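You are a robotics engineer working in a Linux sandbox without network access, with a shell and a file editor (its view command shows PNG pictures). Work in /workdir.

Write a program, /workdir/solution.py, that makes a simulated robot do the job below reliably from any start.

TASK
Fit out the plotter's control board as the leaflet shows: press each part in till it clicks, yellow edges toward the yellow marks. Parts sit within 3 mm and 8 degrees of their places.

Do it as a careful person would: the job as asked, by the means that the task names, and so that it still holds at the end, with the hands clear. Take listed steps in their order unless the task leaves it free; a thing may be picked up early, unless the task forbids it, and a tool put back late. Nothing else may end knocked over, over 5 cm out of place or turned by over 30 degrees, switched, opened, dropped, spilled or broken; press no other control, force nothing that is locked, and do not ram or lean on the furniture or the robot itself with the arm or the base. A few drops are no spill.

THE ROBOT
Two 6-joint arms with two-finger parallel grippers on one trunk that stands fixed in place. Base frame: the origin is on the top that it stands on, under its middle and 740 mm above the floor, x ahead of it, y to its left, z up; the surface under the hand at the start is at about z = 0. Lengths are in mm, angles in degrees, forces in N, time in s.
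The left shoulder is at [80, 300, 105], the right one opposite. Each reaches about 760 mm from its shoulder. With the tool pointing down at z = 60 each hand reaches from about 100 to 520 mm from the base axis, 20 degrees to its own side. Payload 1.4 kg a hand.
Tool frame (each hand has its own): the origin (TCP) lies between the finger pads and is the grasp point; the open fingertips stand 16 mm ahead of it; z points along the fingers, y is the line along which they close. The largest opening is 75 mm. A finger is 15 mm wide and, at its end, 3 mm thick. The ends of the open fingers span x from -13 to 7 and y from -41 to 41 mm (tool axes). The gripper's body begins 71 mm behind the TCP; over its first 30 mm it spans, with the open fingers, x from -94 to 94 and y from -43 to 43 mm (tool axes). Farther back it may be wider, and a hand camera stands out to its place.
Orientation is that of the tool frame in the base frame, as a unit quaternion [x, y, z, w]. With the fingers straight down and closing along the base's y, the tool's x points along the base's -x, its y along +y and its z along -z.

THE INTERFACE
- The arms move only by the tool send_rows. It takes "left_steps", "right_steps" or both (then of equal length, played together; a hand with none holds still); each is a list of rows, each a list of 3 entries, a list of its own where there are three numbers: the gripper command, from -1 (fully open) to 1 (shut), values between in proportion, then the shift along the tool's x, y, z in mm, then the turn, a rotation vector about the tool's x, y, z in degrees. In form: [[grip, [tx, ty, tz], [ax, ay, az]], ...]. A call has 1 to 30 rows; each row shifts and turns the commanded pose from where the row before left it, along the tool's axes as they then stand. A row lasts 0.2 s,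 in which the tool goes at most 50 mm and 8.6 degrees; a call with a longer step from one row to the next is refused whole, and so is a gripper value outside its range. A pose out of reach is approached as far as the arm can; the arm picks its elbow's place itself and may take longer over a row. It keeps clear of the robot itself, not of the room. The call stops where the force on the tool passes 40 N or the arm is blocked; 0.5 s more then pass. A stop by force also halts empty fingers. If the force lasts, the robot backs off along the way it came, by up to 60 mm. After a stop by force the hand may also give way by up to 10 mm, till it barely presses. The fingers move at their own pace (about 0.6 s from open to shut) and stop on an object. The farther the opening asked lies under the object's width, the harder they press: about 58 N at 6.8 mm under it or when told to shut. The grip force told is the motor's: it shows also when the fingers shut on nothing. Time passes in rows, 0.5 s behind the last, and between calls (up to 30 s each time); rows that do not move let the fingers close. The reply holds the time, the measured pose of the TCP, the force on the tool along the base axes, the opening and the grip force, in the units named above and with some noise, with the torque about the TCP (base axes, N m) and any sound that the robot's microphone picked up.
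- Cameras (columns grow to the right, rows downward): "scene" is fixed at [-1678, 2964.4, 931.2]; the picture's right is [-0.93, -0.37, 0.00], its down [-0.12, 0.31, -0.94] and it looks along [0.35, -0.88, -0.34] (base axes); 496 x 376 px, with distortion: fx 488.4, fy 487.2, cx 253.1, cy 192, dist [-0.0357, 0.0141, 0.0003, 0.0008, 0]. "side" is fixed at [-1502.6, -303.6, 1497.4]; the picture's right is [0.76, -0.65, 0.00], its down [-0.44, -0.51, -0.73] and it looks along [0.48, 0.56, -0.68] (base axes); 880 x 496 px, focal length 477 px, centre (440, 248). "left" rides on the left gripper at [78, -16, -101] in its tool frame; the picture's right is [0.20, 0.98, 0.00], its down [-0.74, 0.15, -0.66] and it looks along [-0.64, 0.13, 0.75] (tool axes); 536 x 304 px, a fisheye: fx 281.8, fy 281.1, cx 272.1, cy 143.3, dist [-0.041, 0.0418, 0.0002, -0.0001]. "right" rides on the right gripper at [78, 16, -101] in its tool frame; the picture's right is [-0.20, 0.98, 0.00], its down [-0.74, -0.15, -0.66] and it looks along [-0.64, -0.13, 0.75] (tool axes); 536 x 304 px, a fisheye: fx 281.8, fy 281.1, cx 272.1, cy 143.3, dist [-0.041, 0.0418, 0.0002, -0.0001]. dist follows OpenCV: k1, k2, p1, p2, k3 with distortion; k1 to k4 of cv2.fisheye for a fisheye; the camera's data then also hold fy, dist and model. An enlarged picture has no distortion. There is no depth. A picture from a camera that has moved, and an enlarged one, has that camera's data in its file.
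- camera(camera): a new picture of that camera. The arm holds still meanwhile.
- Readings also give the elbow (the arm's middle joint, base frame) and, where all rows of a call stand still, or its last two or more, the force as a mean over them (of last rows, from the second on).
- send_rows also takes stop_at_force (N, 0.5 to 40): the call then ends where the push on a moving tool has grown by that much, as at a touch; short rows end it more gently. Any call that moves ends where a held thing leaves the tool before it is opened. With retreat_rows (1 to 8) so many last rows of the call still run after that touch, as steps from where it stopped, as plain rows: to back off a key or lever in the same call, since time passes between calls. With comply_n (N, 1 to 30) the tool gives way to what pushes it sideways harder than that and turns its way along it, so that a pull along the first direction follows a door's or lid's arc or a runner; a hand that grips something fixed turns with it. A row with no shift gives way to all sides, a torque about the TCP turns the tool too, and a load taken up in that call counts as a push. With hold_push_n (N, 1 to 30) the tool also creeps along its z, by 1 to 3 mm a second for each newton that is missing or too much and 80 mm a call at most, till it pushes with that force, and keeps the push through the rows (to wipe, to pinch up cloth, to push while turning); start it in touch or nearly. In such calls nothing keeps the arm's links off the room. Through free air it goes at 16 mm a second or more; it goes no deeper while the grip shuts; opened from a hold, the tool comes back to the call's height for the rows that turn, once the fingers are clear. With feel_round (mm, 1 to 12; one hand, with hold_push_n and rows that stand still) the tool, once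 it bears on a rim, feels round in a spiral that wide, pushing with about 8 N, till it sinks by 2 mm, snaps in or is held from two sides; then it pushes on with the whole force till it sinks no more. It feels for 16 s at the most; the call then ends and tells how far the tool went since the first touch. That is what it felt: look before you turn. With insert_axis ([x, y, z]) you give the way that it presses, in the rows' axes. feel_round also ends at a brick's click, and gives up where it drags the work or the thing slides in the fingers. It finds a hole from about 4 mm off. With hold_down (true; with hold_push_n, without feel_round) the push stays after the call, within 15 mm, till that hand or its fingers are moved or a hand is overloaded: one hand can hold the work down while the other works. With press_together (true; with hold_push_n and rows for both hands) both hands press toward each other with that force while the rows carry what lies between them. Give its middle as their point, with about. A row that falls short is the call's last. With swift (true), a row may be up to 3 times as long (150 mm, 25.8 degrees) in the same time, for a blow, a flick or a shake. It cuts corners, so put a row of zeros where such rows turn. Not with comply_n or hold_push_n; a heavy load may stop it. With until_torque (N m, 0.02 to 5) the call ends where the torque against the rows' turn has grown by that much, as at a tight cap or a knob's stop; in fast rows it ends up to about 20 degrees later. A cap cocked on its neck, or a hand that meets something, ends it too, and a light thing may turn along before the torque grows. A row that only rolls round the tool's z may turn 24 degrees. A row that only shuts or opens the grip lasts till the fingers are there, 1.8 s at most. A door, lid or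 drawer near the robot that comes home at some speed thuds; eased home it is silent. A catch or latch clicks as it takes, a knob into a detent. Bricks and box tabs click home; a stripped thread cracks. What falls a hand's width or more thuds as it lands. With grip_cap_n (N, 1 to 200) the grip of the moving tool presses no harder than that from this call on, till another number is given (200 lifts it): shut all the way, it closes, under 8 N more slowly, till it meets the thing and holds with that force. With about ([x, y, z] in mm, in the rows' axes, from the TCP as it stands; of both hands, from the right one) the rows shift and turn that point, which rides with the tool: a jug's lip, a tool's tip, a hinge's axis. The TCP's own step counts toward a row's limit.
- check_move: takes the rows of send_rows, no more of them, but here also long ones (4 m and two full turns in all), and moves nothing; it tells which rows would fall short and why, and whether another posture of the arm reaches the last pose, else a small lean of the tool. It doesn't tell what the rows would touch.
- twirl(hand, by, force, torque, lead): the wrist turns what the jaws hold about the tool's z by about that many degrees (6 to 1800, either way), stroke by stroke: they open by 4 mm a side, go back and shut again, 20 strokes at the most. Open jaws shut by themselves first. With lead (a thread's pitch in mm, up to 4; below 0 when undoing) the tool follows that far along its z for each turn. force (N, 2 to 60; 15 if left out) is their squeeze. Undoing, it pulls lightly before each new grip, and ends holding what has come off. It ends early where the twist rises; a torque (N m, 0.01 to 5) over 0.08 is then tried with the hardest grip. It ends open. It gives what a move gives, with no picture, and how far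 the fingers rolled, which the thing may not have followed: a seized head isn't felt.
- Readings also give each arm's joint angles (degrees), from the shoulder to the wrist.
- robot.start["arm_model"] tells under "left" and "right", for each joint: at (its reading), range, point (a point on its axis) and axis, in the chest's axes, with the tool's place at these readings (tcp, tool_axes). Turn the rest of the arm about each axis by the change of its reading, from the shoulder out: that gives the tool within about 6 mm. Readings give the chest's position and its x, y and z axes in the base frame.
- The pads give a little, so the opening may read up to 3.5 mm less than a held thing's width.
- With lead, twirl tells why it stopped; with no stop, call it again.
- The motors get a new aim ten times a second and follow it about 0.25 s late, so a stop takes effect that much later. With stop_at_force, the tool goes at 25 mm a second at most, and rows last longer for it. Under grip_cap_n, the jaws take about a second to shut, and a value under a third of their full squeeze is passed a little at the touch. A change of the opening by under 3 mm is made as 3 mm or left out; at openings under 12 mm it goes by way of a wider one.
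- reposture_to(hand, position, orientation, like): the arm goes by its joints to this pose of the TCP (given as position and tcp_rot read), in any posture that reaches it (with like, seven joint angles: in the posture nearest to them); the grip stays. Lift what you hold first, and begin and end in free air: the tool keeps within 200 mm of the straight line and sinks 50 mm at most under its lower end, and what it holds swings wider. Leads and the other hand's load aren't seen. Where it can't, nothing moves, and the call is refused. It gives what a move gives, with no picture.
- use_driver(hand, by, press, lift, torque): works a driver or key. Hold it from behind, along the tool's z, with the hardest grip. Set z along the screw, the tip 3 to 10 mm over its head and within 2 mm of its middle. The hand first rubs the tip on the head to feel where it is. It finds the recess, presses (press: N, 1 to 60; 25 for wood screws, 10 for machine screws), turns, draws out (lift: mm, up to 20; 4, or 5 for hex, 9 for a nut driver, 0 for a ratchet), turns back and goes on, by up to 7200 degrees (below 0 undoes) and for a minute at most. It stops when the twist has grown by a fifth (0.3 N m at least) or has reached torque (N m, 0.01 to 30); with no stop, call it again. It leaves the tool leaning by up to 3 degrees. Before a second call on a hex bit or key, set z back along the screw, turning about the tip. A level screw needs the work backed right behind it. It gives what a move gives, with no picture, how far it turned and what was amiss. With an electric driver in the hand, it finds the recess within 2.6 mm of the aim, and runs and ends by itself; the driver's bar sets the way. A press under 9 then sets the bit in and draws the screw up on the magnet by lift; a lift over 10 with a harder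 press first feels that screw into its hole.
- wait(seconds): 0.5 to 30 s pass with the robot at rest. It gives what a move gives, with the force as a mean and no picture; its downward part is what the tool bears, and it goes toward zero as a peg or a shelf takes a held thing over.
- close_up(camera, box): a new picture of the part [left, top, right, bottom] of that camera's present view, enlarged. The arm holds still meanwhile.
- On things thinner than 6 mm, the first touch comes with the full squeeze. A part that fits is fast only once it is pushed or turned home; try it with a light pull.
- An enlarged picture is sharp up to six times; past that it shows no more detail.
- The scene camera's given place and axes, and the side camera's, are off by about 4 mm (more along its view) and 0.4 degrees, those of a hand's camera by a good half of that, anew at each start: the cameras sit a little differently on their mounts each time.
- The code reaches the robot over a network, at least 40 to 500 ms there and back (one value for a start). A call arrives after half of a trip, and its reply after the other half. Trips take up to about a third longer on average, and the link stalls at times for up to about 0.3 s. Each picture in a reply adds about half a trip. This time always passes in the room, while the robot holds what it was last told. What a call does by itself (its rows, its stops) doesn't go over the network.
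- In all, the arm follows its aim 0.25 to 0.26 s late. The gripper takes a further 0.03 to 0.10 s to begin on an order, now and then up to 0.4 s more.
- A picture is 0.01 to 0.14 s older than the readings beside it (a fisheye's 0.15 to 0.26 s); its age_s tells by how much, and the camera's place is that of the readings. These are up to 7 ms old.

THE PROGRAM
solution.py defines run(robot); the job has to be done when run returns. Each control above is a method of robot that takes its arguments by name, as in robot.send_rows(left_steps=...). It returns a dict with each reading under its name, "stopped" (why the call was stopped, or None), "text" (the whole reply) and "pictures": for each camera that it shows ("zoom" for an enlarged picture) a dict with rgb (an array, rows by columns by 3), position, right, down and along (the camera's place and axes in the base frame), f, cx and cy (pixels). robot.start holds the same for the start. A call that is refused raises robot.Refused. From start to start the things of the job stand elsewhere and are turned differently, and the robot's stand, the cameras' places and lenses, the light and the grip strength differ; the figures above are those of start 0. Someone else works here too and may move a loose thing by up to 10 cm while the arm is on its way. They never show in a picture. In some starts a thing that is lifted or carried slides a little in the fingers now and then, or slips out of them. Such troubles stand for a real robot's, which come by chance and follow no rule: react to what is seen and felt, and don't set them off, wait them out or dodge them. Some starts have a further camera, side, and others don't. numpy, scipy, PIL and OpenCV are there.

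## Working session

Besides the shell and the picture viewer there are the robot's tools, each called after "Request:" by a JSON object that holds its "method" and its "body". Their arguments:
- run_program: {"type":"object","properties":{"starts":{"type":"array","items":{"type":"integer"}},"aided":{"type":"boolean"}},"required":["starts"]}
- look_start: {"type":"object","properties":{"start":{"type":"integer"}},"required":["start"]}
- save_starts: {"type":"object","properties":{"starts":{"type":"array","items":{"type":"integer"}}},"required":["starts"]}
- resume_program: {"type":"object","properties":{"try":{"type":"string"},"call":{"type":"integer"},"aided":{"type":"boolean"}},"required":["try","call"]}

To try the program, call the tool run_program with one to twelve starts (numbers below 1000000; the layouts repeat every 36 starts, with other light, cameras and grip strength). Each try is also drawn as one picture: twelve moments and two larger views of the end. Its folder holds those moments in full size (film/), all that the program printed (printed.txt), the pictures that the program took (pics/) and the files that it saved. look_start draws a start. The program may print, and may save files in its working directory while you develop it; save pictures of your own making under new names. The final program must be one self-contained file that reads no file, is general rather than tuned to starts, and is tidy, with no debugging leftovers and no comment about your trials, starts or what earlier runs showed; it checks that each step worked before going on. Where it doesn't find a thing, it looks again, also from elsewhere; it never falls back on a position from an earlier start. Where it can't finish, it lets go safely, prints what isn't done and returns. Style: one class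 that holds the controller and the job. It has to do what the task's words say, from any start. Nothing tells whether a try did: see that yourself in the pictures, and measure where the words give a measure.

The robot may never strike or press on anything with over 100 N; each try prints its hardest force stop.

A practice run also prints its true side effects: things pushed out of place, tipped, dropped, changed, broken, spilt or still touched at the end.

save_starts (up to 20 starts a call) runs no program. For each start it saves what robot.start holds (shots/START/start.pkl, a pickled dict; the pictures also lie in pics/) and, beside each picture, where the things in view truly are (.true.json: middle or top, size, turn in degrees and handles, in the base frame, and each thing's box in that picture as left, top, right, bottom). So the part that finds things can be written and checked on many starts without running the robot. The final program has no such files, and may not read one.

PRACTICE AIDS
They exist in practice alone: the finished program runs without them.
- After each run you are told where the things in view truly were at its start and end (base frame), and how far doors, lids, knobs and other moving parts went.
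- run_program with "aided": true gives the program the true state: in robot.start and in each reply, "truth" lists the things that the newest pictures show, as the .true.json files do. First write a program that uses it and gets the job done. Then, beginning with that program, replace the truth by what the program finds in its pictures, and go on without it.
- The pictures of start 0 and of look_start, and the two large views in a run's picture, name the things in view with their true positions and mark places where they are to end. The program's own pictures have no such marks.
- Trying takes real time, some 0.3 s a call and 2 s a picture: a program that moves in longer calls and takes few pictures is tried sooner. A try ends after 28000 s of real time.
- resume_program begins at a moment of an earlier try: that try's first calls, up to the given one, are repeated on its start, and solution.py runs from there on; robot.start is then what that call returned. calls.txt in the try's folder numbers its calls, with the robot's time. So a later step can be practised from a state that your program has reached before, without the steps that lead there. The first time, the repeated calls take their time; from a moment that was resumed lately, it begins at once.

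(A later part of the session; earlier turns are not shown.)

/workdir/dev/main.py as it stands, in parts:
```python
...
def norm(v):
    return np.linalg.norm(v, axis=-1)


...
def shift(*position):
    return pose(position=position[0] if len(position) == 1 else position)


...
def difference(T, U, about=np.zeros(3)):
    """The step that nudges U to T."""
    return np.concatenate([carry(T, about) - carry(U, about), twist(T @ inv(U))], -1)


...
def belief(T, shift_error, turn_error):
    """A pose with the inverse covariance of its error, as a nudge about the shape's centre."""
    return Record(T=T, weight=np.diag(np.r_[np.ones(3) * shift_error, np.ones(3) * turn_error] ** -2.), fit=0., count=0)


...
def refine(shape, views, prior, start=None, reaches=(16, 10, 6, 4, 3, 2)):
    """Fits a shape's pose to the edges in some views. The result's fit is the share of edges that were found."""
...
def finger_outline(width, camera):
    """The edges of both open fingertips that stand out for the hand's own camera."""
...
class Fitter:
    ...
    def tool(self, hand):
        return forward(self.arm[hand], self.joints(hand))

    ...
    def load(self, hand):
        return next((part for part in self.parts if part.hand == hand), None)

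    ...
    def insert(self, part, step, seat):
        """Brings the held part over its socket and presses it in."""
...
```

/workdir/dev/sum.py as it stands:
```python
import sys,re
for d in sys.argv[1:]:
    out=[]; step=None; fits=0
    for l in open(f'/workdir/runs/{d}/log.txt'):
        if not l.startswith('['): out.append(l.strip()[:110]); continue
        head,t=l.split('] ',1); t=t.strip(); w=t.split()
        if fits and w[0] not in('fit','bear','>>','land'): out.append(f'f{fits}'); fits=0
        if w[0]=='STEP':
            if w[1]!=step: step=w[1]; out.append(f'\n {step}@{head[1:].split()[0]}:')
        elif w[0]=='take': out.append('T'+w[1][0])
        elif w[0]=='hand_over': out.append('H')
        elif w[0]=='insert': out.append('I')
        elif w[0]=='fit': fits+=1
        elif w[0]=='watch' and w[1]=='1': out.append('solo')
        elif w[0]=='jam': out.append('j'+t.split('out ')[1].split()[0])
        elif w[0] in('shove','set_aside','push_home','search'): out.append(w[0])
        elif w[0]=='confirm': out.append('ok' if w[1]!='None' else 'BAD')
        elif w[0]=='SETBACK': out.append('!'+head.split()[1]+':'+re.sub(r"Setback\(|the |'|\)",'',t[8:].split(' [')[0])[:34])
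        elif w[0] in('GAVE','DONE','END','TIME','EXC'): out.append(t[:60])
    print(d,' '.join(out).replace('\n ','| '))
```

```bash
cd /workdir; for d in runs/047_*; do python3 dev/sum.py $(basename $d) | sed -E 's/(j[0-9.-]+ ){4,}(j[0-9.-]+ )/j..\2/g' | cut -c1-1500; echo; done
```

```text
047_start32 search | 0@198: Tl I f2 ok | 1@259: Tr I f2 ok | 2@362: Tr H I f3 ok | 3@503: Tl !c329:fingers did not shut on part Tl H !c376:fingers did not shut on part H !c399:fingers did not shut on part H I f3 ok | 4@727: Tl H I f4 ok | 5@842: Tl H I f2 ok | 6@929: Tr H I f4 ok | 7@1080: Tr H I f3 ok | 8@1181: Tr H I f2 ok | 9@1280: Tr H I f2 ok | 10@1373: Tr H I f2 ok | 11@1489: Tr I f3 ok DONE [0, 1, 2, 3, 4, 5, 6, 7, 8, 9, 10, 11] END cpu 163 real 2298 mem 249

047_start33 search | 0@245: j..j7.0 Tl I f2 ok | 1@2208: Tl I f2 ok | 2@2270: Tl set_aside Tl set_aside Tr !c547:fingers did not shut on part Tr !c569:fingers did not shut on part Tr H I f3 ok | 3@2591: Tl H set_aside search Tr H I f3 ok | 4@2855: Tl H set_aside Tl I f2 ok | 5@3030: Tl !c948:fingers did not shut on part Tl set_aside Tl H !c1029:fingers did not shut on part H !c1037:part is not where it was H !c1045:part is not where it was H !c1053:part is not where it was H !c1081:fingers did not shut on part set_aside Tr !c1108:fingers did not shut on part Tr !c1133:fingers did not shut on part Tr !c1153:fingers did not shut on part shove Tr !c1204:fingers did not shut on part Tr !c1232:fingers did not shut on part Tr !c1256:fingers did not shut on part Tr !c1275:fingers did not shut on part shove GAVE UP 5 | 6@3670: Tr !c1319:fingers did not shut on part Tr !c1328:part is not where it was Tr !c1349:fingers did not shut on part search Tr !c1375:fingers did not shut on part shove Tr H I f3 ok | 7@3984: Tr !c1501:part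 is not where it was Tr !c1508:part is not where it was Tr H I f2 ok | 8@4134: Tr H I f3 ok | 9@4260: Tr !c1689:fingers did not shut on part Tr H I f2 ok | 10@4404: Tl H !c1808:fingers did not shut on part H !c1817:part is not where it was H !c1826:part is not where it was H !c1835:part is not where it was H !c1843:part is not where it was H !c1852:part is not where it was set_aside Tl H H !c1933:fingers did not shut on part H !c1959:fingers did not shut on part 

047_start34 search | 0@282: j..j29.1 !c340:stepper does not yield j29.2 j24.4 !c403:stepper does not yield j24.3 j19.8 !c459:fingers do not get down beside par j19.5 j15.7 j11.9 j7.3 search Tl I f2 ok | 1@5114: Tr I f3 ok | 2@5190: Tl !c727:fingers did not shut on part Tl H I f4 ok | 3@5363: Tl set_aside Tr H I f2 ok | 4@5535: Tl H I f4 ok | 5@5721: Tl H I f2 ok | 6@5825: Tr H I f2 ok | 7@5926: Tr H I f3 ok | 8@6024: Tr H !c1341:fingers did not shut on part H I f3 ok | 9@6173: Tl H I f2 ok | 10@6282: Tr set_aside Tr H I f2 ok | 11@6427: Tr I f2 ok DONE [0, 1, 2, 3, 4, 5, 6, 7, 8, 9, 10, 11] END cpu 199 real 5511 mem 250

047_start35 search | 0@202: j..j3.4 !c567:power plug does not yield !c568:part is not where it was search Tr !c607:fingers did not shut on part search Tr I f3 ok | 1@3458: Tr !c682:there is no room for fingers Tr !c701:there is no room for fingers Tr !c725:there is no room for fingers Tr !c747:there is no room for fingers shove search Tr I f3 ok | 2@3656: Tl H I f2 ok | 3@3754: Tl H I f4 ok | 4@3908: Tr H I solo f4 ok | 5@4031: Tl H I f2 ok | 6@4122: Tr H H I f3 ok | 7@4254: Tl H I f3 ok | 8@4341: Tr H H !c1490:fingers did not shut on part H I f3 ok | 9@4514: Tr H H I f2 ok | 10@4636: shove Tr H H I f4 ok | 11@4841: Tr I f2 ok DONE [0, 1, 2, 3, 4, 5, 6, 7, 8, 9, 10, 11] END cpu 231 real 4776 mem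 358

047_start38 search | 0@387: j..j30.3 !c385:fingers do not get down beside par j..j5.7 search j..j2.7 search Tr I f2 ok | 1@7503: search !c1293:no display is to be found search !c1306:no display is to be found Tl !c1309:part is not where it was search search !c1464:no display is to be found search !c1535:no display is to be found search !c1596:no display is to be found search !c1655:no display is to be found search !c1723:no display is to be found search !c1792:no display is to be found search !c1901:no display is to be found search !c1965:no display is to be found TIME UP END cpu 567 real 7666 mem 288

047_start39 search | 0@267: j30.2 j26.2 j23.6 !c209:fingers do not get down beside par j24.3 j24.5 j19.7 !c306:motor plug does not yield j..j5.9 Tl I f3 ok | 1@3263: Tr I f2 ok | 2@3334: Tr H I f3 ok | 3@3464: Tl H !c661:fingers did not shut on part H I f2 ok | 4@3611: Tl H I f3 ok | 5@3780: shove Tl H H !c885:arm was stopped on its way H !c888:part has left fingers search Tr H I f2 ok | 6@4084: Tr !c1003:fingers did not shut on part Tr H I f2 ok | 7@4222: Tr H !c1124:fingers did not shut on part H I f2 ok | 8@4400: Tr !c1203:fingers did not shut on part Tr H I f2 ok | 9@4540: Tr H I f3 ok | 10@4664: Tr H I f3 ok | 11@4805: Tl I f2 ok DONE [0, 1, 2, 3, 4, 5, 6, 7, 8, 9, 10, 11] END cpu 192 real 4344 mem 330

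047_start43 search | 0@269: j..j6.0 Tl I f3 ok | 1@1554: Tr I f3 ok | 2@1665: Tl H I f3 ok | 3@1811: Tr H I f2 ok | 4@1923: shove shove shove Tl H I f2 ok | 5@2212: Tl H I f2 ok | 6@2327: Tr H H I f2 ok | 7@2478: Tr H I f2 ok | 8@2597: Tr H I f2 ok | 9@2714: Tr H I f3 ok | 10@2837: Tl set_aside Tl H !c1213:fingers did not shut on part H I f3 ok | 11@3086: Tr I f2 ok DONE [0, 1, 2, 3, 4, 5, 6, 7, 8, 9, 10, 11] END cpu 215 real 3355 mem 423

047_start45 search | 0@197: Tl I f2 ok | 1@274: Tr H H I f3 ok | 2@433: Tl H I f2 ok | 3@522: Tl H I f3 ok | 4@652: shove shove shove search shove shove search Tl !c563:fingers did not shut on part Tl !c582:fingers did not shut on part Tl !c605:fingers did not shut on part Tl !c625:fingers did not shut on part shove search Tl !c672:fingers did not shut on part Tl !c691:fingers did not shut on part Tl !c713:fingers did not shut on part Tl !c735:fingers did not shut on part shove search GAVE UP 4 | 5@1314: Tr set_aside Tr !c819:fingers did not shut on part Tr H set_aside search Tl H I f4 ok | 6@1678: Tr H H I f2 ok | 7@1799: Tr H H !c1158:fingers did not shut on part H I f2 ok | 8@1967: Tr H H I f2 ok | 9@2111: Tr H H I f2 ok | 10@2248: Tr H !c1449:fingers did not shut on part H H I f3 ok | 11@2436: Tr I f2 ok DONE [0, 1, 2, 3, 5, 6, 7, 8, 9, 10, 11] END cpu 321 real 3046 mem 437

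047_start55 search | 0@300: j..j7.1 !c852:part is not where it was search Tl I f2 ok | 1@7802: Tl I f2 ok | 2@7868: Tl !c965:part is not where it was Tl H H I f2 ok | 3@8020: Tl H I solo f5 ok | 4@8141: Tl H !c1209:fingers did not shut on part H I f2 ok | 5@8249: shove Tl H I f2 ok | 6@8372: Tr TIME UP END cpu 212 real 7511 mem 344

047_start56 search | 0@384: Tl !c185:there is no room for fingers search Tl !c217:there is no room for fingers Tl !c237:there is no room for fingers Tl I solo f2 ok | 1@604: shove shove shove shove search shove shove Tr H !c501:fingers did not shut on part H !c531:fingers did not shut on part H H I f3 ok | 2@1135: Tl H !c673:fingers did not shut on part H I f2 ok | 3@1262: Tl H I f2 ok | 4@1355: Tr H H I f3 ok | 5@1492: Tl H !c939:fingers did not shut on part H !c962:fingers did not shut on part H !c989:fingers did not shut on part H !c1020:fingers did not shut on part H !c1045:fingers did not shut on part H !c1069:fingers did not shut on part set_aside Tl H I f2 ok | 6@1812: Tr H H I f2 ok | 7@1928: Tr H I f3 ok | 8@2030: Tr H !c1366:fingers did not shut on part H H I f2 ok | 9@2205: Tr H H I f2 ok | 10@2337: Tl H I f4 ok | 11@2451: Tr I f2 ok DONE [0, 1, 2, 3, 4, 5, 6, 7, 8, 9, 10, 11] END cpu 323 real 3264 mem 340

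047_start61 search | 0@256: j..j3.6 search j66.4 j62.7 !c471:controller does not yield j62.6 j63.6 j59.3 !c553:controller does not yield j59.4 !c570:fingers do not get down beside par j59.5 !c588:fingers do not get down beside par j59.3 !c612:controller does not yield j59.6 j57.6 !c668:controller does not yield j57.6 !c694:controller does not yield j57.6 j55.8 j50.4 !c777:controller does not yield j50.3 !c799:controller does not yield j50.3 !c822:controller does not yield j50.1 !c845:controller does not yield j49.9 !c872:controller does not yield j50.1 !c890:controller does not yield j50.1 !c915:controller does not yield j50.3 !c941:controller does not yield j50.4 j51.0 !c991:controller does not yield j51.5 !c1018:controller does not yield j51.7 !c1035:fingers do not get down beside par j51.5 !c1053:fingers do not get down beside par j51.5 j48.7 !c1103:controller does not yield j48.7 !c1129:controller does not yield j48.7 !c1156:controller does not yield j48.7 j47.9 !c1225:controller does not yield j48.3 !c1257:controller does not yield j48.5 !c1276:controller does not yield j48.7 !c1301:controller does not yield j48.3 j50.0 !c1358:controller does not yield j51.2 TIME UP END cpu 235 real 7520 mem 247

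047_start64 search | 0@301: Tl !c137:part is not where it was search Tl I f2 ok | 1@394: shove !c196:display is out of reach shove !c198:display is out of reach shove !c200:display is out of reach shove !c202:display is out of reach shove !c204:display is out of reach shove !c206:display is out of reach shove !c208:display is out of reach shove !c210:display is out of reach GAVE UP 1 | 2@475: Tl H I f2 ok | 3@574: Tl H I f3 ok | 4@679: shove search shove shove search shove shove search Tr H !c575:fingers did not shut on part H I f2 ok | 5@1212: Tl H H I solo f2 ok | 6@1356: Tr H I solo f4 ok | 7@1457: Tr H I f2 ok | 8@1552: Tr H !c908:fingers did not shut on part H I f2 ok | 9@1685: Tr H I f2 ok | 10@1785: Tr H I solo f3 ok | 11@1891: shove Tr !c1131:arm was stopped on its way Tr !c1136:arm was stopped on its way Tr !c1141:arm was stopped on its way shove !c1146:arm was stopped on its way Tr !c1151:arm was stopped on its way Tr !c1156:arm was stopped on its way Tr !c1168:arm was stopped on its way shove !c1176:arm was stopped on its way Tr !c1186:arm was stopped on its way Tr !c1191:arm was stopped on its way Tr !c1196:arm was stopped on its way shove !c1202:arm was stopped on its way GAVE UP 11 DONE [0, 2, 3, 4, 5, 6, 7, 8, 9, 10] END cpu 380 real 2711 mem 440
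```

```bash
cd /workdir; for d in runs/047_*; do echo $d $(grep -m1 calibrated $d/log.txt | cut -c1-60) $(grep -c "clasp" $d/log.txt) $(grep -c "did not shut" $d/log.txt); done; awk '/c5[12][0-9] /,/c600 /' runs/047_start33/log.txt | cut -c1-190 | head -5; grep -E "take|clasp|hand_over|inspect" runs/047_start33/log.txt | cut -c1-175 | sed -n '1,64p'
```

```text
runs/047_start32 [56 c35 v15] calibrated [332.1 29.1] 10 27 3
runs/047_start33 [66 c42 v16] calibrated [310.8 229.6] 10 68 20
runs/047_start34 [72 c36 v15] calibrated [325.7 28.3] 10 27 2
runs/047_start35 [53 c40 v17] calibrated [ 325.3 -164.7] 10 33 2
runs/047_start38 [56 c36 v15] calibrated [322.9 -72.4] 10 1 0
runs/047_start39 [83 c39 v17] calibrated [326.9 35.1] 10 31 4
runs/047_start43 [69 c37 v15] calibrated [ 289.1 -108.1] 10 25 1
runs/047_start45 [60 c37 v15] calibrated [ 320.3 -169.6] 10 51 11
runs/047_start55 [53 c38 v15] calibrated [281.6 183.2] 10 14 1
runs/047_start56 [64 c36 v15] calibrated [344.9 -96.6] 10 51 10
runs/047_start61 [78 c37 v15] calibrated [276.8 72.9] 10 0 0
runs/047_start64 [58 c35 v15] calibrated [242.8 -65.8] 10 24 2
[2348 c510 v94]     track fit 0.76 col 0.79 yel 0 sh 1.00 n441 [-0.1  0.8  0.4  0.3  0.2  0.2]
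[2351 c512 v95]     track fit 0.74 col 0.71 yel 0 sh 1.00 n443 [-0.5 -0.2 -0.2  0.1  0.2 -0.1]
[2362 c520 v95]     clasp w 14.4/15.4 now 14.4 ov 8.9 err [ 1.3 -0.7  1. ] sag [0. 0. 0. 0. 0. 0.]
[2364 c522 v96]     inspect fit 0.61 col 0.15 yel 0 sh 0.92 n362 [ 0.3  0.1 -0.2 -1.   0.   0.4] y2.5
[2364 c522 v96] STEP 2 stepper cpu 124 real 2151
[2134 c386 v70]   take left controller [462 183   8] up[-0.  0.  1.] low -0.9 y2.5 | d[-15   1  -1] tilt 0 yaw -74.0 w 11.9 cost 23 down -1.00
[2158 c400 v72]     clasp w 10.8/11.9 now 10.8 ov 4.7 err [ 0.   0.6 -0.8] sag [0. 0. 0. 0. 0. 0.]
[2160 c402 v73]     inspect fit 0.79 col 0.88 yel 22 sh 0.65 n213 [-0.2 -0.1 -1.3 -0.6 -0.  -0.3] y2.5
[2163 c404 v74]     inspect fit 0.77 col 0.87 yel 23 sh 0.65 n207 [ 0.4  0.  -0.8 -0.1 -0.1 -0.1] y2.5
[2208 c435 v79]   take left display [198  55  12] up[ 0. -0.  1.] low 3.5 y2.5 | d[-11   1   4] tilt 0 yaw 156.0 w 36.3 cost 13 down -1.00
[2230 c448 v81]     clasp w 34.8/36.3 now 34.8 ov 5.7 err [-1.1  0.5 -0.3] sag [-0.   0.1 -0.8  0.3  0.  -0. ]
[2232 c450 v82]     inspect fit 0.80 col 0.53 yel 157 sh 0.94 n360 [ 0.4  0.   0.3  0.   0.5 -0.3] y2.5
[2239 c453 v83]     inspect fit 0.83 col 0.74 yel 158 sh 0.94 n361 [ 0.  -0.  -0.1 -0.  -0.2  0. ] y2.5
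[2270 c474 v88]   take left stepper [398 424  12] up[-0. -0. -1.] low -0.6 y2.1 | d[-16   1  -1] tilt 180 yaw -152.0 w 20.5 cost 12 down -0.96
[2302 c490 v90]     clasp w 19.6/20.5 now 19.6 ov 8.9 err [1.4 0.1 0.9] sag [0.1 0.  0.3 0.  0.  0. ]
[2305 c492 v91]     inspect fit 0.54 col 0.39 yel 4 sh 0.78 n243 [-0.3  0.   0.5  0.2 -0.4  0.3] y2.5
[2331 c507 v93]   take left stepper [451 324  11] up[ 0.  0. -1.] low -1.9 y2.2 | d[-15   3  -2] tilt 180 yaw -80.0 w 15.4 cost 12 down -0.97
[2362 c520 v95]     clasp w 14.4/15.4 now 14.4 ov 8.9 err [ 1.3 -0.7  1. ] sag [0. 0. 0. 0. 0. 0.]
[2364 c522 v96]     inspect fit 0.61 col 0.15 yel 0 sh 0.92 n362 [ 0.3  0.1 -0.2 -1.   0.   0.4] y2.5
[2385 c531 v98]   take right stepper [199  49  14] up[ 0.  0. -1.] low 1.2 y2.5 | d[-11  -2   1] tilt 180 yaw 152.0 w 20.5 cost 44 down -0.96
[2414 c547 v100]     clasp w 17.6/20.5 now 27.6 ov 8.2 err [-0.2 -0.   0. ] sag [-0.2  0.   0.   0.   0.  -0.1]
[2414 c547 v100]   SETBACK Setback('the fingers did not shut on the part') ['fetch', 'take', 'clasp']
[2418 c550 v102]   take right stepper [200  50   9] up[-0. -0. -1.] low -3.5 y1.9 | d[-10   0  -4] tilt 180 yaw 153.0 w 20.5 cost 44 down -0.97
[2447 c569 v104]     clasp w 17.6/20.5 now 27.6 ov 8.2 err [ 0.2  0.7 -0.3] sag [ 0.   0.2 -0.8  0.1  0.   0. ]
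[2447 c569 v104]   SETBACK Setback('the fingers did not shut on the part') ['fetch', 'take', 'clasp']
[2453 c572 v106]   take right stepper [200  51   8] up[ 0. -0. -1.] low -4.8 y1.9 | d[-11   0  -5] tilt 180 yaw 152.0 w 20.5 cost 44 down -0.96
[2472 c583 v108]     clasp w 19.2/20.5 now 19.2 ov 8.2 err [ 0.3 -0.2  0.1] sag [ 0.   0.3 -0.3  0.   0.   0. ]
[2474 c585 v109]     inspect fit 0.69 col 0.42 yel 0 sh 0.80 n153 [ 0.1  0.  -0.8 -0.6 -0.5  0.8] y2.0
[2474 c585 v109]   hand_over right w 13.6 cost 8 angle 165 [ 40.   3. 135. -60.  44. -46.]
[2485 c589 v110]     inspect fit 0.61 col -0.45 yel 0 sh 0.79 n158 [ 0.5 -0.   0.3 -0.   4.8 -0. ] y2.0
[2515 c611 v113]     clasp w 12.4/13.6 now 12.4 ov 7.7 err [0.1 0.6 0.3] sag [ 0.   0.3  0.   0.6 -0.3 -1.6]
[2523 c617 v114]     inspect fit 0.89 col 0.67 yel 15 sh 0.73 n295 [-0.7 -0.3 -0.6  0.2  0.   0.2] y2.5
[2530 c619 v115]     inspect fit 0.88 col 0.65 yel 13 sh 0.72 n293 [ 0.1 -0.1 -0.3 -0.1 -0.2 -0.1] y2.5
[2591 c658 v122]   take left stepper [360 547  13] up[ 0.  0. -1.] low 0.3 y1.7 | d[-17   3   0] tilt 180 yaw -168.0 w 15.4 cost 175 down -0.96
[2619 c675 v124]     clasp w 14.6/15.4 now 14.6 ov 8.6 err [1.5 0.5 0.8] sag [ 0.   0.2 -0.2  0.   0.   0. ]
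[2621 c677 v125]     inspect fit 0.73 col 0.29 yel 31 sh 0.94 n300 [ 1.2  0.1 -0.5 -1.3 -0.5 -0.6] y2.5
[2621 c677 v125]   hand_over left w 13.6 cost 150 angle 132 [ 40.  20. 143. -78.  23. -88.]
[2634 c682 v126]     inspect fit 0.72 col -0.21 yel 33 sh 0.93 n300 [ 0.   0.1 -0.   0.1 -0.2  0. ] y2.5
[2655 c698 v129]     clasp w 12.2/13.6 now 12.2 ov 10.6 err [ 0.   0.1 -0.2] sag [ 0.  -0.2  0.   0.   0.   0.2]
[2666 c704 v130]     inspect fit 0.79 col 0.67 yel 21 sh 0.99 n389 [-1.  -0.2  0.4 -0.3  0.1  0.5] y2.5
[2727 c733 v138]   take right stepper [160 210  10] up[ 1.   0.  -0.1] low 2.1 y2.5 | d[-14  -3   3] tilt 97 yaw 70.0 w 20.5 cost 71 down -0.92
[2758 c753 v140]     clasp w 19.6/20.5 now 19.6 ov 12.7 err [-0.5 -1.1  0.8] sag [-0.2  0.   0.1  0.  -0.1 -0.1]
[2760 c756 v141]     inspect fit 0.84 col 0.33 yel 0 sh 0.83 n173 [ 0.5 -0.3  0.1 -0.4  0.1  0.7] y2.4
[2760 c756 v141]   hand_over right w 12.1 cost 9 angle 119 [ 31. -19. 110.  28.  67. -59.]
[2766 c760 v142]     inspect fit 0.75 col -0.38 yel 0 sh 0.83 n175 [-0.1 -0.   0.2 -0.  -0.3 -0.1] y2.4
[2795 c781 v145]     clasp w 10.8/12.1 now 10.8 ov 7.7 err [-0.1 -0.4 -0.3] sag [ 0.   0.   0.  -0.2 -0.2  0. ]
[2803 c787 v146]     inspect fit 0.78 col 0.40 yel 56 sh 0.90 n442 [ 0.1  0.  -0.1 -0.2 -0.  -0.3] y2.5
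[2808 c790 v147]     inspect fit 0.86 col 0.53 yel 64 sh 0.90 n447 [-0.1 -0.   0.1  0.1  0.2  0. ] y2.5
[2855 c824 v154]   take left stepper [192 346  13] up[-0.  0. -1.] low -0.1 y2.5 | d[-16  -1   0] tilt 180 yaw 97.0 w 20.5 cost 166 down -0.96
[2877 c837 v156]     clasp w 19.8/20.5 now 19.8 ov 7.9 err [ 0.3  0.2 -0.3] sag [0.  0.  0.  0.  0.  0.1]
[2880 c839 v157]     inspect fit 0.85 col 0.70 yel 0 sh 0.82 n156 [-0.5 -0.1 -0.5  0.3  0.1  0.2] y2.5
[2880 c839 v157]   hand_over left w 13.6 cost 123 angle 120 [ 40. -13. 132. -17.  74. -36.]
[2889 c843 v158]     inspect fit 0.80 col -0.56 yel 0 sh 0.82 n156 [-0.2  0.   0.3  0.2  0.4 -0.2] y2.5
[2914 c863 v161]     clasp w 12.2/13.6 now 12.2 ov 9.7 err [ 0.8  0.6 -0.5] sag [0. 0. 0. 0. 0. 0.]
[2923 c869 v162]     inspect fit 0.81 col 0.69 yel 25 sh 0.98 n359 [ 0.2 -0.3 -0.3 -0.5  0.5 -0.4] y2.5
[2966 c890 v165]   take left stepper [177 -33  14] up[-0. -0.  1.] low 1.1 y2.5 | d[-15  -2   1] tilt 0 yaw -47.0 w 13.6 cost 15 down -1.00
[2984 c903 v167]     clasp w 12.4/13.6 now 12.4 ov 7.7 err [0.1 0.  0.5] sag [0. 0. 0. 0. 0. 0.]
[2987 c906 v168]     inspect fit 0.87 col 0.54 yel 14 sh 0.76 n299 [-0.5 -0.1  0.4 -0.2  0.   0. ] y2.5
[2991 c909 v169]     inspect fit 0.91 col 0.66 yel 15 sh 0.76 n303 [-0.  -0.1  0.   0.1 -0.2  0. ] y2.5
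[3030 c934 v174]   take left fuse [123 435  10] up[0. 1. 0.] low 7.8 y1.0 | d[-16  -3   3] tilt 87 yaw 179.0 w 18.7 cost 143 down -1.00
[3055 c948 v176]     clasp w 26.4/18.7 now 26.4 ov 4.7 err [ 0.3  0.4 -4.1] sag [0. 0. 0. 0. 0. 0.]
[3055 c948 v176]   SETBACK Setback('the fingers did not shut on the part') ['fetch', 'take', 'clasp']
[3062 c952 v178]   take left fuse [124 438   9] up[ 0.  -1.   0.1] low 6.8 y1.0 | d[-16   0   2] tilt 87 yaw 179.0 w 18.7 cost 41 down -1.00
[3090 c968 v180]     clasp w 17.8/18.7 now 17.8 ov 4.7 err [-0.1  0.4 -2.1] sag [ 0.  0. -0.  0.  0. -0.]
[3092 c970 v181]     inspect fit 0.78 col -0.35 yel 0 sh 0.83 n123 [-0.2 -0.2  0.1 -0.2  1.  -0.7] y1.0
[3125 c990 v183]   take left fuse [343 432   5] up[0. 1. 0.] low 2.3 y1.0 | d[-17   2   3] tilt 87 yaw 69.0 w 18.7 cost 137 down -1.00
[3149 c1005 v185]     clasp w 17.8/18.7 now 17.8 ov 5.7 err [-0.5  0.   0.7] sag [ 0. -0.  0.  0.  0.  0.]
[3151 c1007 v186]     inspect fit 0.80 col 0.62 yel 0 sh 0.87 n136 [-0.1  0.1  0.8  0.1 -0.5  0.9] y1.0
[3151 c1007 v186]   hand_over left w 4.4 cost 64 angle 90 [ 11.  -2. 110.  23.  39.  68.]
```

```bash
cd /workdir; awk '/ c1007 /,/ c1420 /' runs/047_start33/log.txt | grep -vE "STEP|overlook|study" | cut -c1-165 | sed -E 's/ sag .*//; s/ +/ /g' | head -100
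```

```text
[3151 c1007 v186] inspect fit 0.80 col 0.62 yel 0 sh 0.87 n136 [-0.1 0.1 0.8 0.1 -0.5 0.9] y1.0
[3151 c1007 v186] hand_over left w 4.4 cost 64 angle 90 [ 11. -2. 110. 23. 39. 68.]
[3158 c1010 v187] inspect fit 0.80 col 0.42 yel 0 sh 0.88 n136 [-0.1 -0. 0.1 0.1 0.1 0.1] y1.0
[3163 c1013 v188] track fit 0.61 col -0.29 yel 0 sh 1.00 n237 [ 3.7 -1.8 -13.1 -0.2 -1. -0.1]
[3166 c1016 v189] track fit 0.78 col -0.13 yel 0 sh 0.60 n156 [-1.3 -0.3 0.5 0.1 -0.3 -0.1]
[3168 c1018 v190] track fit 0.81 col -0.20 yel 0 sh 0.52 n148 [ 0. 0.3 -0.2 0. -0.2 -0.1]
[3178 c1026 v190] clasp w 14.2/4.4 now 14.2 ov 8.7 err [-1.5 -0. -4.4]
[3184 c1029 v190] SETBACK Setback('the fingers did not shut on the part') ['deliver', 'pass_on', 'hand_over', 'clasp']
[3184 c1029 v190] hand_over left w 4.4 cost 56 angle 90 [11. 13. 99. 33. 34. 72.]
[3188 c1032 v191] inspect fit 0.78 col 0.49 yel 0 sh 0.88 n136 [-0.1 0. 0.1 0.2 -0.5 -0.1] y1.0
[3192 c1035 v192] track fit 0.55 col -0.09 yel 0 sh 0.91 n46 [ 0. 0. 0. -0. 0. -0.]
[3196 c1037 v192] SETBACK Setback('the part is not where it was') ['deliver', 'pass_on', 'hand_over', 'track']
[3196 c1037 v192] hand_over left w 4.4 cost 58 angle 91 [ 17. 1. 123. -1. 37. 88.]
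[3200 c1040 v193] inspect fit 0.81 col 0.58 yel 0 sh 0.87 n136 [-0.1 -0. 0.1 0. -0.1 -0. ] y1.0
[3204 c1043 v194] track fit 0.52 col -0.04 yel 0 sh 0.98 n85 [ 0. 0. 0. 0. -0. 0.]
[3208 c1045 v194] SETBACK Setback('the part is not where it was') ['deliver', 'pass_on', 'hand_over', 'track']
[3208 c1045 v194] hand_over left w 4.4 cost 56 angle 91 [20. 18. 92. 38. 42. 89.]
[3212 c1048 v195] inspect fit 0.84 col 0.70 yel 0 sh 0.87 n136 [ 0. -0. -0.1 0.1 0.2 -0.1] y1.0
[3216 c1051 v196] track fit 0.62 col -0.16 yel 0 sh 0.94 n105 [ 0. 0. 0. 0. -0. -0.]
[3220 c1053 v196] SETBACK Setback('the part is not where it was') ['deliver', 'pass_on', 'hand_over', 'track']
[3220 c1053 v196] hand_over left w 4.4 cost 56 angle 91 [ 6. 1. 108. 30. 39. 80.]
[3224 c1056 v197] inspect fit 0.80 col 0.58 yel 0 sh 0.87 n135 [-0. -0. 0.1 0. -0. -0. ] y1.0
[3228 c1059 v198] track fit 0.61 col -0.24 yel 0 sh 1.00 n237 [ -0.2 -0.8 -13.8 0.2 -0.6 -0.6]
[3231 c1062 v199] track fit 0.79 col 0.10 yel 0 sh 0.60 n162 [-0.5 -1.5 0.4 0.1 -0.2 -0.3]
[3233 c1064 v200] track fit 0.80 col 0.08 yel 0 sh 0.48 n135 [-0.1 0.3 0. 0.1 0.1 0.3]
[3251 c1078 v200] clasp w 0.0/4.4 now 11.0 ov 7.7 err [ 0.7 0.6 -1.6]
[3256 c1081 v200] SETBACK Setback('the fingers did not shut on the part') ['deliver', 'pass_on', 'hand_over', 'clasp']
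[3256 c1081 v200] set_aside fuse
[3276 c1093 v201] examine [176. 30. 3.] ['fuse'] best 1.19 fuse [177 30 5] up[-0. -1. 0.] low 1.8 y0.0 | d[-11 -1 3] tilt 87 yaw -4.0
[3279 c1095 v202] take right fuse [177 31 4] up[0. 1. 0.] low 1.2 y1.0 | d[-11 0 2] tilt 87 yaw -4.0 w 18.2 cost 86 down -1.00
[3292 c1099 v203] track fit 0.86 col 0.71 yel 0 sh 1.00 n170 [ 5.6 -3.2 1.8 1.2 0.5 -0.1]
[3295 c1101 v204] track fit 0.85 col 0.24 yel 0 sh 1.00 n167 [ 0.4 -0.4 0.5 -0.1 0.2 -0. ]
[3305 c1108 v204] clasp w 0.0/18.2 now 25.0 ov 4.7 err [-1.5 -0.6 -1.1]
[3305 c1108 v204] SETBACK Setback('the fingers did not shut on the part') ['fetch', 'take', 'clasp']
[3307 c1110 v205] examine [183. 28. 6.] ['fuse'] best 1.02 fuse [183 26 7] up[ 0. -1. 0.] low 4.2 y0.0 | d[-5 -5 5] tilt 87 yaw -4.0
[3320 c1114 v206] take right fuse [177 25 6] up[-0. -1. 0.] low 3.5 y1.0 | d[-11 -6 4] tilt 87 yaw -4.0 w 18.2 cost 88 down -1.00
[3335 c1119 v207] track fit 0.84 col 0.66 yel 0 sh 1.00 n170 [5. 2.1 1.1 0.8 0.1 0.3]
[3338 c1121 v208] track fit 0.85 col 0.29 yel 0 sh 1.00 n167 [ 1.1 -0.5 -0.7 0.1 0.1 0.1]
[3354 c1133 v208] clasp w 0.0/18.2 now 25.0 ov 3.7 err [-1.6 -0.7 -0. ]
[3354 c1133 v208] SETBACK Setback('the fingers did not shut on the part') ['fetch', 'take', 'clasp']
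[3356 c1135 v209] examine [183. 27. 6.] ['fuse'] best 1.11 fuse [182 27 6] up[-0. -1. 0.] low 3.9 y0.0 | d[-6 -4 4] tilt 87 yaw -4.0
[3362 c1137 v210] take right fuse [181 31 9] up[-0. -1. 0.] low 6.4 y1.0 | d[-7 0 -5] tilt 87 yaw -4.0 w 18.2 cost 88 down -1.00
[3371 c1140 v211] track fit 0.88 col 0.70 yel 0 sh 1.00 n170 [ 1. -3.5 -2. 0.3 0.4 0.5]
[3373 c1142 v212] track fit 0.84 col 0.19 yel 0 sh 1.00 n167 [ 1.1 -0.3 -0.5 -0.3 0. -0. ]
[3389 c1153 v212] clasp w 0.0/18.2 now 25.0 ov 3.7 err [-0.1 0.5 0.9]
[3389 c1153 v212] SETBACK Setback('the fingers did not shut on the part') ['fetch', 'take', 'clasp']
[3391 c1155 v213] examine [183. 27. 7.] ['fuse'] best 1.10 fuse [182 27 7] up[-0. -1. 0.] low 4.4 y0.0 | d[-6 -4 5] tilt 87 yaw -4.0
[3394 c1157 v214] shove fuse [184 25 5] up[ 0. -1. 0.] low 2.2 y1.0 | d[-4 -6 3] tilt 87 yaw -4.0
[3404 c1160 v214] pokes left 355
[3404 c1160 v214] pokes right 329
[3410 c1162 v215] track fit 0.81 col 0.60 yel 0 sh 1.00 n172 [-9.1 3.6 -1.5 0.6 0.5 0.1]
[3435 c1179 v216] examine [169. 76. 3.] ['fuse'] best 0.89 fuse [174 66 5] up[-0.7 0.7 0.1] low -3.5 y0.0 | d[-18 0 3] tilt 87 yaw -14.0
[3461 c1187 v219] take right fuse [176 66 5] up[-0. 1. 0.] low 2.4 y1.0 | d[-16 0 3] tilt 87 yaw -14.0 w 18.2 cost 91 down -1.00
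[3473 c1191 v220] track fit 0.86 col 0.73 yel 0 sh 1.00 n171 [ 8.3 -2.8 1.5 0.9 -0.4 0.4]
[3475 c1193 v221] track fit 0.86 col 0.73 yel 0 sh 1.00 n167 [ 0.9 -0.5 -0.1 -0.1 -0. 0.1]
[3490 c1204 v221] clasp w 0.0/18.2 now 25.0 ov 4.7 err [-1.1 -0.4 0.8]
[3490 c1204 v221] SETBACK Setback('the fingers did not shut on the part') ['fetch', 'take', 'clasp']
[3492 c1206 v222] examine [185. 63. 6.] ['fuse'] best 1.18 fuse [185 62 8] up[-0. -1. 0.] low 5.5 y0.0 | d[-7 -4 6] tilt 87 yaw -14.0
[3505 c1210 v223] take right fuse [179 61 6] up[-0. -1. 0.] low 3.1 y1.0 | d[-13 -5 4] tilt 87 yaw -14.0 w 18.2 cost 90 down -1.00
[3521 c1215 v224] track fit 0.86 col 0.74 yel 0 sh 1.00 n170 [5.1 1.6 1.5 0.8 0.4 0.4]
[3524 c1217 v225] track fit 0.85 col 0.66 yel 0 sh 1.00 n167 [ 0.6 -0.3 -0.4 -0.1 0.3 0. ]
[3545 c1232 v225] clasp w 0.0/18.2 now 25.0 ov 3.7 err [-1.5 0.3 -0.4]
[3545 c1232 v225] SETBACK Setback('the fingers did not shut on the part') ['fetch', 'take', 'clasp']
[3545 c1233 v226] examine [185. 63. 7.] ['fuse'] best 1.18 fuse [184 63 8] up[-0. -1. 0.] low 5.4 y0.0 | d[-8 -3 6] tilt 87 yaw -14.0
[3559 c1238 v228] take right fuse [178 65 8] up[ 0. -1. 0.] low 4.8 y1.0 | d[-14 -1 6] tilt 87 yaw -14.0 w 18.2 cost 86 down -1.00
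[3570 c1242 v229] track fit 0.88 col 0.75 yel 0 sh 1.00 n170 [ 5.9 -2.3 -0.6 -0.4 -0.2 0.6]
[3572 c1244 v230] track fit 0.85 col 0.53 yel 0 sh 1.00 n167 [ 1.8 -0.5 -0.3 -0.4 0. 0. ]
[3589 c1256 v230] clasp w 0.0/18.2 now 25.0 ov 4.7 err [-0.1 0.7 2. ]
[3589 c1256 v230] SETBACK Setback('the fingers did not shut on the part') ['fetch', 'take', 'clasp']
[3589 c1257 v231] examine [185. 63. 7.] ['fuse'] best 1.20 fuse [184 63 8] up[-0. -1. 0.] low 5.3 y0.0 | d[-8 -3 6] tilt 87 yaw -14.0
[3593 c1259 v232] take right fuse [185 60 3] up[ 0. -1. 0.] low 0.6 y1.0 | d[-7 -6 1] tilt 87 yaw -14.0 w 18.2 cost 90 down -1.00
[3599 c1262 v233] track fit 0.88 col 0.73 yel 0 sh 1.00 n169 [-1.2 3.2 2.6 0.6 0.1 0.5]
[3602 c1264 v234] track fit 0.85 col 0.68 yel 0 sh 1.00 n167 [-0.2 -0.1 0.6 -0.2 0.1 0.1]
[3617 c1275 v234] clasp w 0.0/18.2 now 25.0 ov 4.7 err [-0.7 -0.3 0.9]
[3617 c1275 v234] SETBACK Setback('the fingers did not shut on the part') ['fetch', 'take', 'clasp']
[3617 c1276 v235] examine [184. 64. 6.] ['fuse'] best 1.20 fuse [185 62 7] up[-0. -1. 0.] low 4.3 y0.0 | d[-7 -4 5] tilt 87 yaw -14.0
[3621 c1278 v236] shove fuse [190 62 3] up[ 0. -1. 0.] low 1.0 y1.0 | d[-2 -4 1] tilt 87 yaw -14.0
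[3633 c1281 v236] pokes left 351
[3633 c1281 v236] pokes right 321
[3638 c1283 v237] track fit 0.77 col 0.86 yel 0 sh 1.00 n168 [-11.3 6.7 -0.7 -0.9 -1.3 0. ]
[3662 c1300 v238] examine [172. 24. 3.] ['fuse'] best 1.09 fuse [179 32 6] up[ 0. -1. 0.1] low 3.8 y0.0 | d[-9 1 4] tilt 87 yaw -4.0
[3666 c1302 v239] GAVE UP 5
[3670 c1303 v239] take right relay [319 -86 17] up[ 1. -0. -0.2] low 5.8 y1.1 | d[-7 5 1] tilt 101 yaw 178.0 w 22.2 cost 50 down -0.98
[3676 c1306 v240] track fit 0.68 col 0.60 yel -15 sh 1.00 n286 [-7.1 -1.8 -1.5 -0.3 -0.9 -0.3]
[3678 c1308 v241] track fit 0.63 col -0.14 yel -6 sh 1.00 n276 [-0.6 0.4 0. -0.2 -0.1 0.3]
[3693 c1319 v241] clasp w 0.0/22.2 now 29.0 ov 5.7 err [-0. 0.1 -0.3]
[3693 c1319 v241] SETBACK Setback('the fingers did not shut on the part') ['fetch', 'take', 'clasp']
[3695 c1321 v242] examine [311. -88. 15.] ['relay'] best 1.04 relay [313 -87 16] up[ 0.9 -0.2 -0.2] low 2.7 y0.3 | d[-13 4 0] tilt 101 yaw 178.0
[3700 c1323 v243] take right relay [316 -87 17] up[ 1. -0. -0.2] low 5.5 y1.0 | d[-10 4 1] tilt 101 yaw 178.0 w 22.2 cost 50 down -0.98
[3709 c1326 v244] track fit 0.69 col 0.56 yel -15 sh 1.00 n286 [-5.7 -0.5 -1.2 0.3 -0.7 -0.1]
[3711 c1328 v245] track fit 0.22 col 0.28 yel 0 sh 1.00 n159 [ 0. 0. 0. 0. -0. 0.]
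[3711 c1328 v245] SETBACK Setback('the part is not where it was') ['fetch', 'take', 'track']
[3715 c1331 v246] examine [311. -87. 15.] ['relay'] best 0.94 relay [311 -89 16] up[ 1. -0. -0.2] low 5.0 y0.8 | d[-15 2 0] tilt 101 yaw 178.0
[3719 c1333 v247] take right relay [313 -92 13] up[ 1. -0. -0.2] low 2.0 y0.9 | d[-13 -1 -3] tilt 101 yaw 178.0 w 22.2 cost 49 down -0.98
[3726 c1336 v248] track fit 0.80 col 0.59 yel -14 sh 1.00 n239 [-1.2 4.7 2. -0.5 -0.7 -0.1]
[3728 c1338 v249] track fit 0.78 col -0.14 yel -10 sh 1.00 n276 [-1.3 0.3 0.4 -0.6 -0.5 -0.2]
[3744 c1349 v249] clasp w 0.0/22.2 now 29.0 ov 5.7 err [-0. -0.1 0.4]
[3744 c1349 v249] SETBACK Setback('the fingers did not shut on the part') ['fetch', 'take', 'clasp']
[3744 c1350 v250] examine [310. -87. 15.] ['relay'] best 0.79 NONE d[-16 4 -1] tilt 101 yaw 178.0
[3744 c1350 v250] search (array([310.3, -87.3, 15.3]),)
```

```bash
cd /workdir/dev; cat full.py | head -40; cat > /tmp/m1.py <<'E'
import sys; sys.path.insert(0,'/workdir/dev')
from tp import *
import main
for d in sorted(glob.glob('/workdir/runs/047_*')):
    st=load(d+'/start.pkl'); f=Fitter(Record(Refused=KeyError,start=st)); c=load(d+'/calib.pkl'); out=[]
    for n in range(3):
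        v=load(d+'/view%03d.pkl'%n)
        if v.target is None or norm(v.target-v.tool[:3,3])>10: continue
        h=v.hand; v.rgb=cv2.imdecode(v.rgb,1); v.cache={}
        fingers=finger_outline(v.width,v.mount[:3,3])
        fits=[refine(fingers,[v],belief(v.tool,3,.15),v.tool@shift(.75*a,b,.65*a),(10,8,5,3,2,2)) for a in (-3,-1,1,3) for b in (-3,-1,1,3)]
        fit=max(fits,key=lambda x:x.fit)
        out.append('%s fit %.2f n%d %s'%(h[0],fit.fit,fit.count,difference(c['mount'][h],f.mount[h]).round(1)))
    print(d[-7:],' | '.join(out))
    if d.endswith(('33','45','56')): print('   ',c['arm']['left'].errors.round(1),c['arm']['right'].errors.round(1))
E
python3 /tmp/m1.py
```

```text
import sys; sys.path.insert(0,'/workdir/dev')
from dv import *
ims=[]; d=None
for i in sys.argv[3:]:
    if ':' in i: d,i=i.split(':'); fits=stream(f'/workdir/runs/{d}/fits.pkl')
    i=int(i); v=load(f'/workdir/runs/{d}/view{i:03d}.pkl'); it=[(SH(k),T) for n,k,T,_ in fits if n==i and np.isfinite(T).all()]
    v.rgb=(255*(v.rgb/255)**float(os.environ.get('G',.7))).astype('u1')
    ims.append(draw(v,[] if os.environ.get('RAW') else it[-1:],float(sys.argv[2]),f'{d[-2:]}:{i}',.7))
    if it and os.environ.get('REL'): print(i,(inv(it[-1][1])@v.tool)[:3].T.ravel())
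tile(ims,int(sys.argv[1]))Traceback (most recent call last):
  File "/tmp/m1.py", line 9, in <module>
    h=v.hand; v.rgb=cv2.imdecode(v.rgb,1); v.cache={}
                    ~~~~~~~~~~~~^^^^^^^^^
cv2.error: OpenCV(4.12.0) /io/opencv/modules/imgcodecs/src/loadsave.cpp:1268: error: (-215:Assertion failed) buf.checkVector(1, CV_8U) > 0 in function 'imdecode_'
```

```bash
cd /workdir/dev; sed -i 's/v.rgb=cv2.imdecode(v.rgb,1); //' /tmp/m1.py; python3 /tmp/m1.py; python3 full.py 3 1.3 047_start33:204 208 212 230 241 249
```

```text
start32 l fit 0.91 n96 [-0.2  1.7 -0.2  0.1  0.  -0.1] | r fit 0.83 n96 [ 1.8  0.1 -0.4  0.   0.  -0. ]
start33 l fit 0.90 n96 [ 0.1  0.3 -0.6 -0.   0.   0. ] | r fit 0.47 n96 [0. 0. 0. 0. 0. 0.] | r fit 0.49 n96 [0. 0. 0. 0. 0. 0.]
    [-0.1  0.5  0.3  3.2  1.6 -2.3  0.1  0.1  0.3  0.9 -4.9 -0.8 -0.2 -1. ] [ 0.5 -0.3 -0.2 -0.1  0.6 -2.1  0.1  0.3  0.1 -0.9  4.9 -4.   0.1 -0.5]
start34 l fit 0.92 n96 [-0.9 -1.  -0.1 -0.   0.   0.1] | r fit 0.86 n96 [ 2.   1.2 -0.5 -0.   0.   0.1]
start35 l fit 0.90 n96 [ 0.   2.5 -0.7  0.1 -0.  -0.1] | r fit 0.86 n96 [ 6.   3.   0.9  0.1  0.  -0.1]
start38 l fit 0.92 n96 [ 2.3 -0.5 -6.   0.   0.  -0. ] | r fit 0.91 n96 [ 0.4 -1.1  1.3 -0.1  0.   0.1]
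start39 l fit 0.91 n96 [ 3.  -0.6 -3.5 -0.   0.   0. ] | r fit 0.87 n96 [-2.4 -1.1  1.7  0.   0.  -0. ]
start43 l fit 0.90 n96 [-2.1  1.4  3.3 -0.   0.   0. ] | r fit 0.86 n96 [ 1.1 -1.9  0.7  0.   0.  -0. ]
start45 l fit 0.90 n96 [-1.3  0.5 -1.   0.   0.  -0. ] | r fit 0.90 n96 [ 1.9  2.5 -1.3  0.   0.  -0. ]
    [ 0.3  0.  -1.5  1.6  0.6 -4.1  0.1  0.2  0.3 -0.7  0.7 -1.1  0.4 -0.4] [-0.2  0.4 -0.7  1.2 -1.1 -1.2  0.1  0.2  0.5  0.7 -0.7 -0.4  0.1 -0.9]
start55 l fit 0.86 n96 [-0.8  2.2  4.4 -0.   0.   0.1] | r fit 0.79 n96 [ 3.5  0.5  4.4 -0.   0.   0. ]
start56 l fit 0.83 n96 [ 3.1  0.8  2.2  0.1  0.  -0.1] | r fit 0.87 n96 [ 2.1 -1.7  0.8  0.   0.1  0. ]
    [-1.  -0.2 -0.8  3.7  0.7 -0.6  0.1  0.3  0.4  3.2 -0.  -2.9  0.5 -0.8] [ 1.1 -0.2 -0.4 -0.8 -0.1 -1.4  0.1  0.1  0.3 -3.2  0.  -1.  -0.1 -0.5]
start61 l fit 0.81 n96 [-1.1 -1.   3.8  0.   0.   0. ] | r fit 0.81 n96 [-0.2 -1.7  2.8  0.1  0.  -0.1]
start64 l fit 0.91 n96 [-0.6 -1.1 -0.2 -0.   0.   0. ] | r fit 0.85 n96 [-0.5 -0.6  2.6  0.   0.  -0. ]
```

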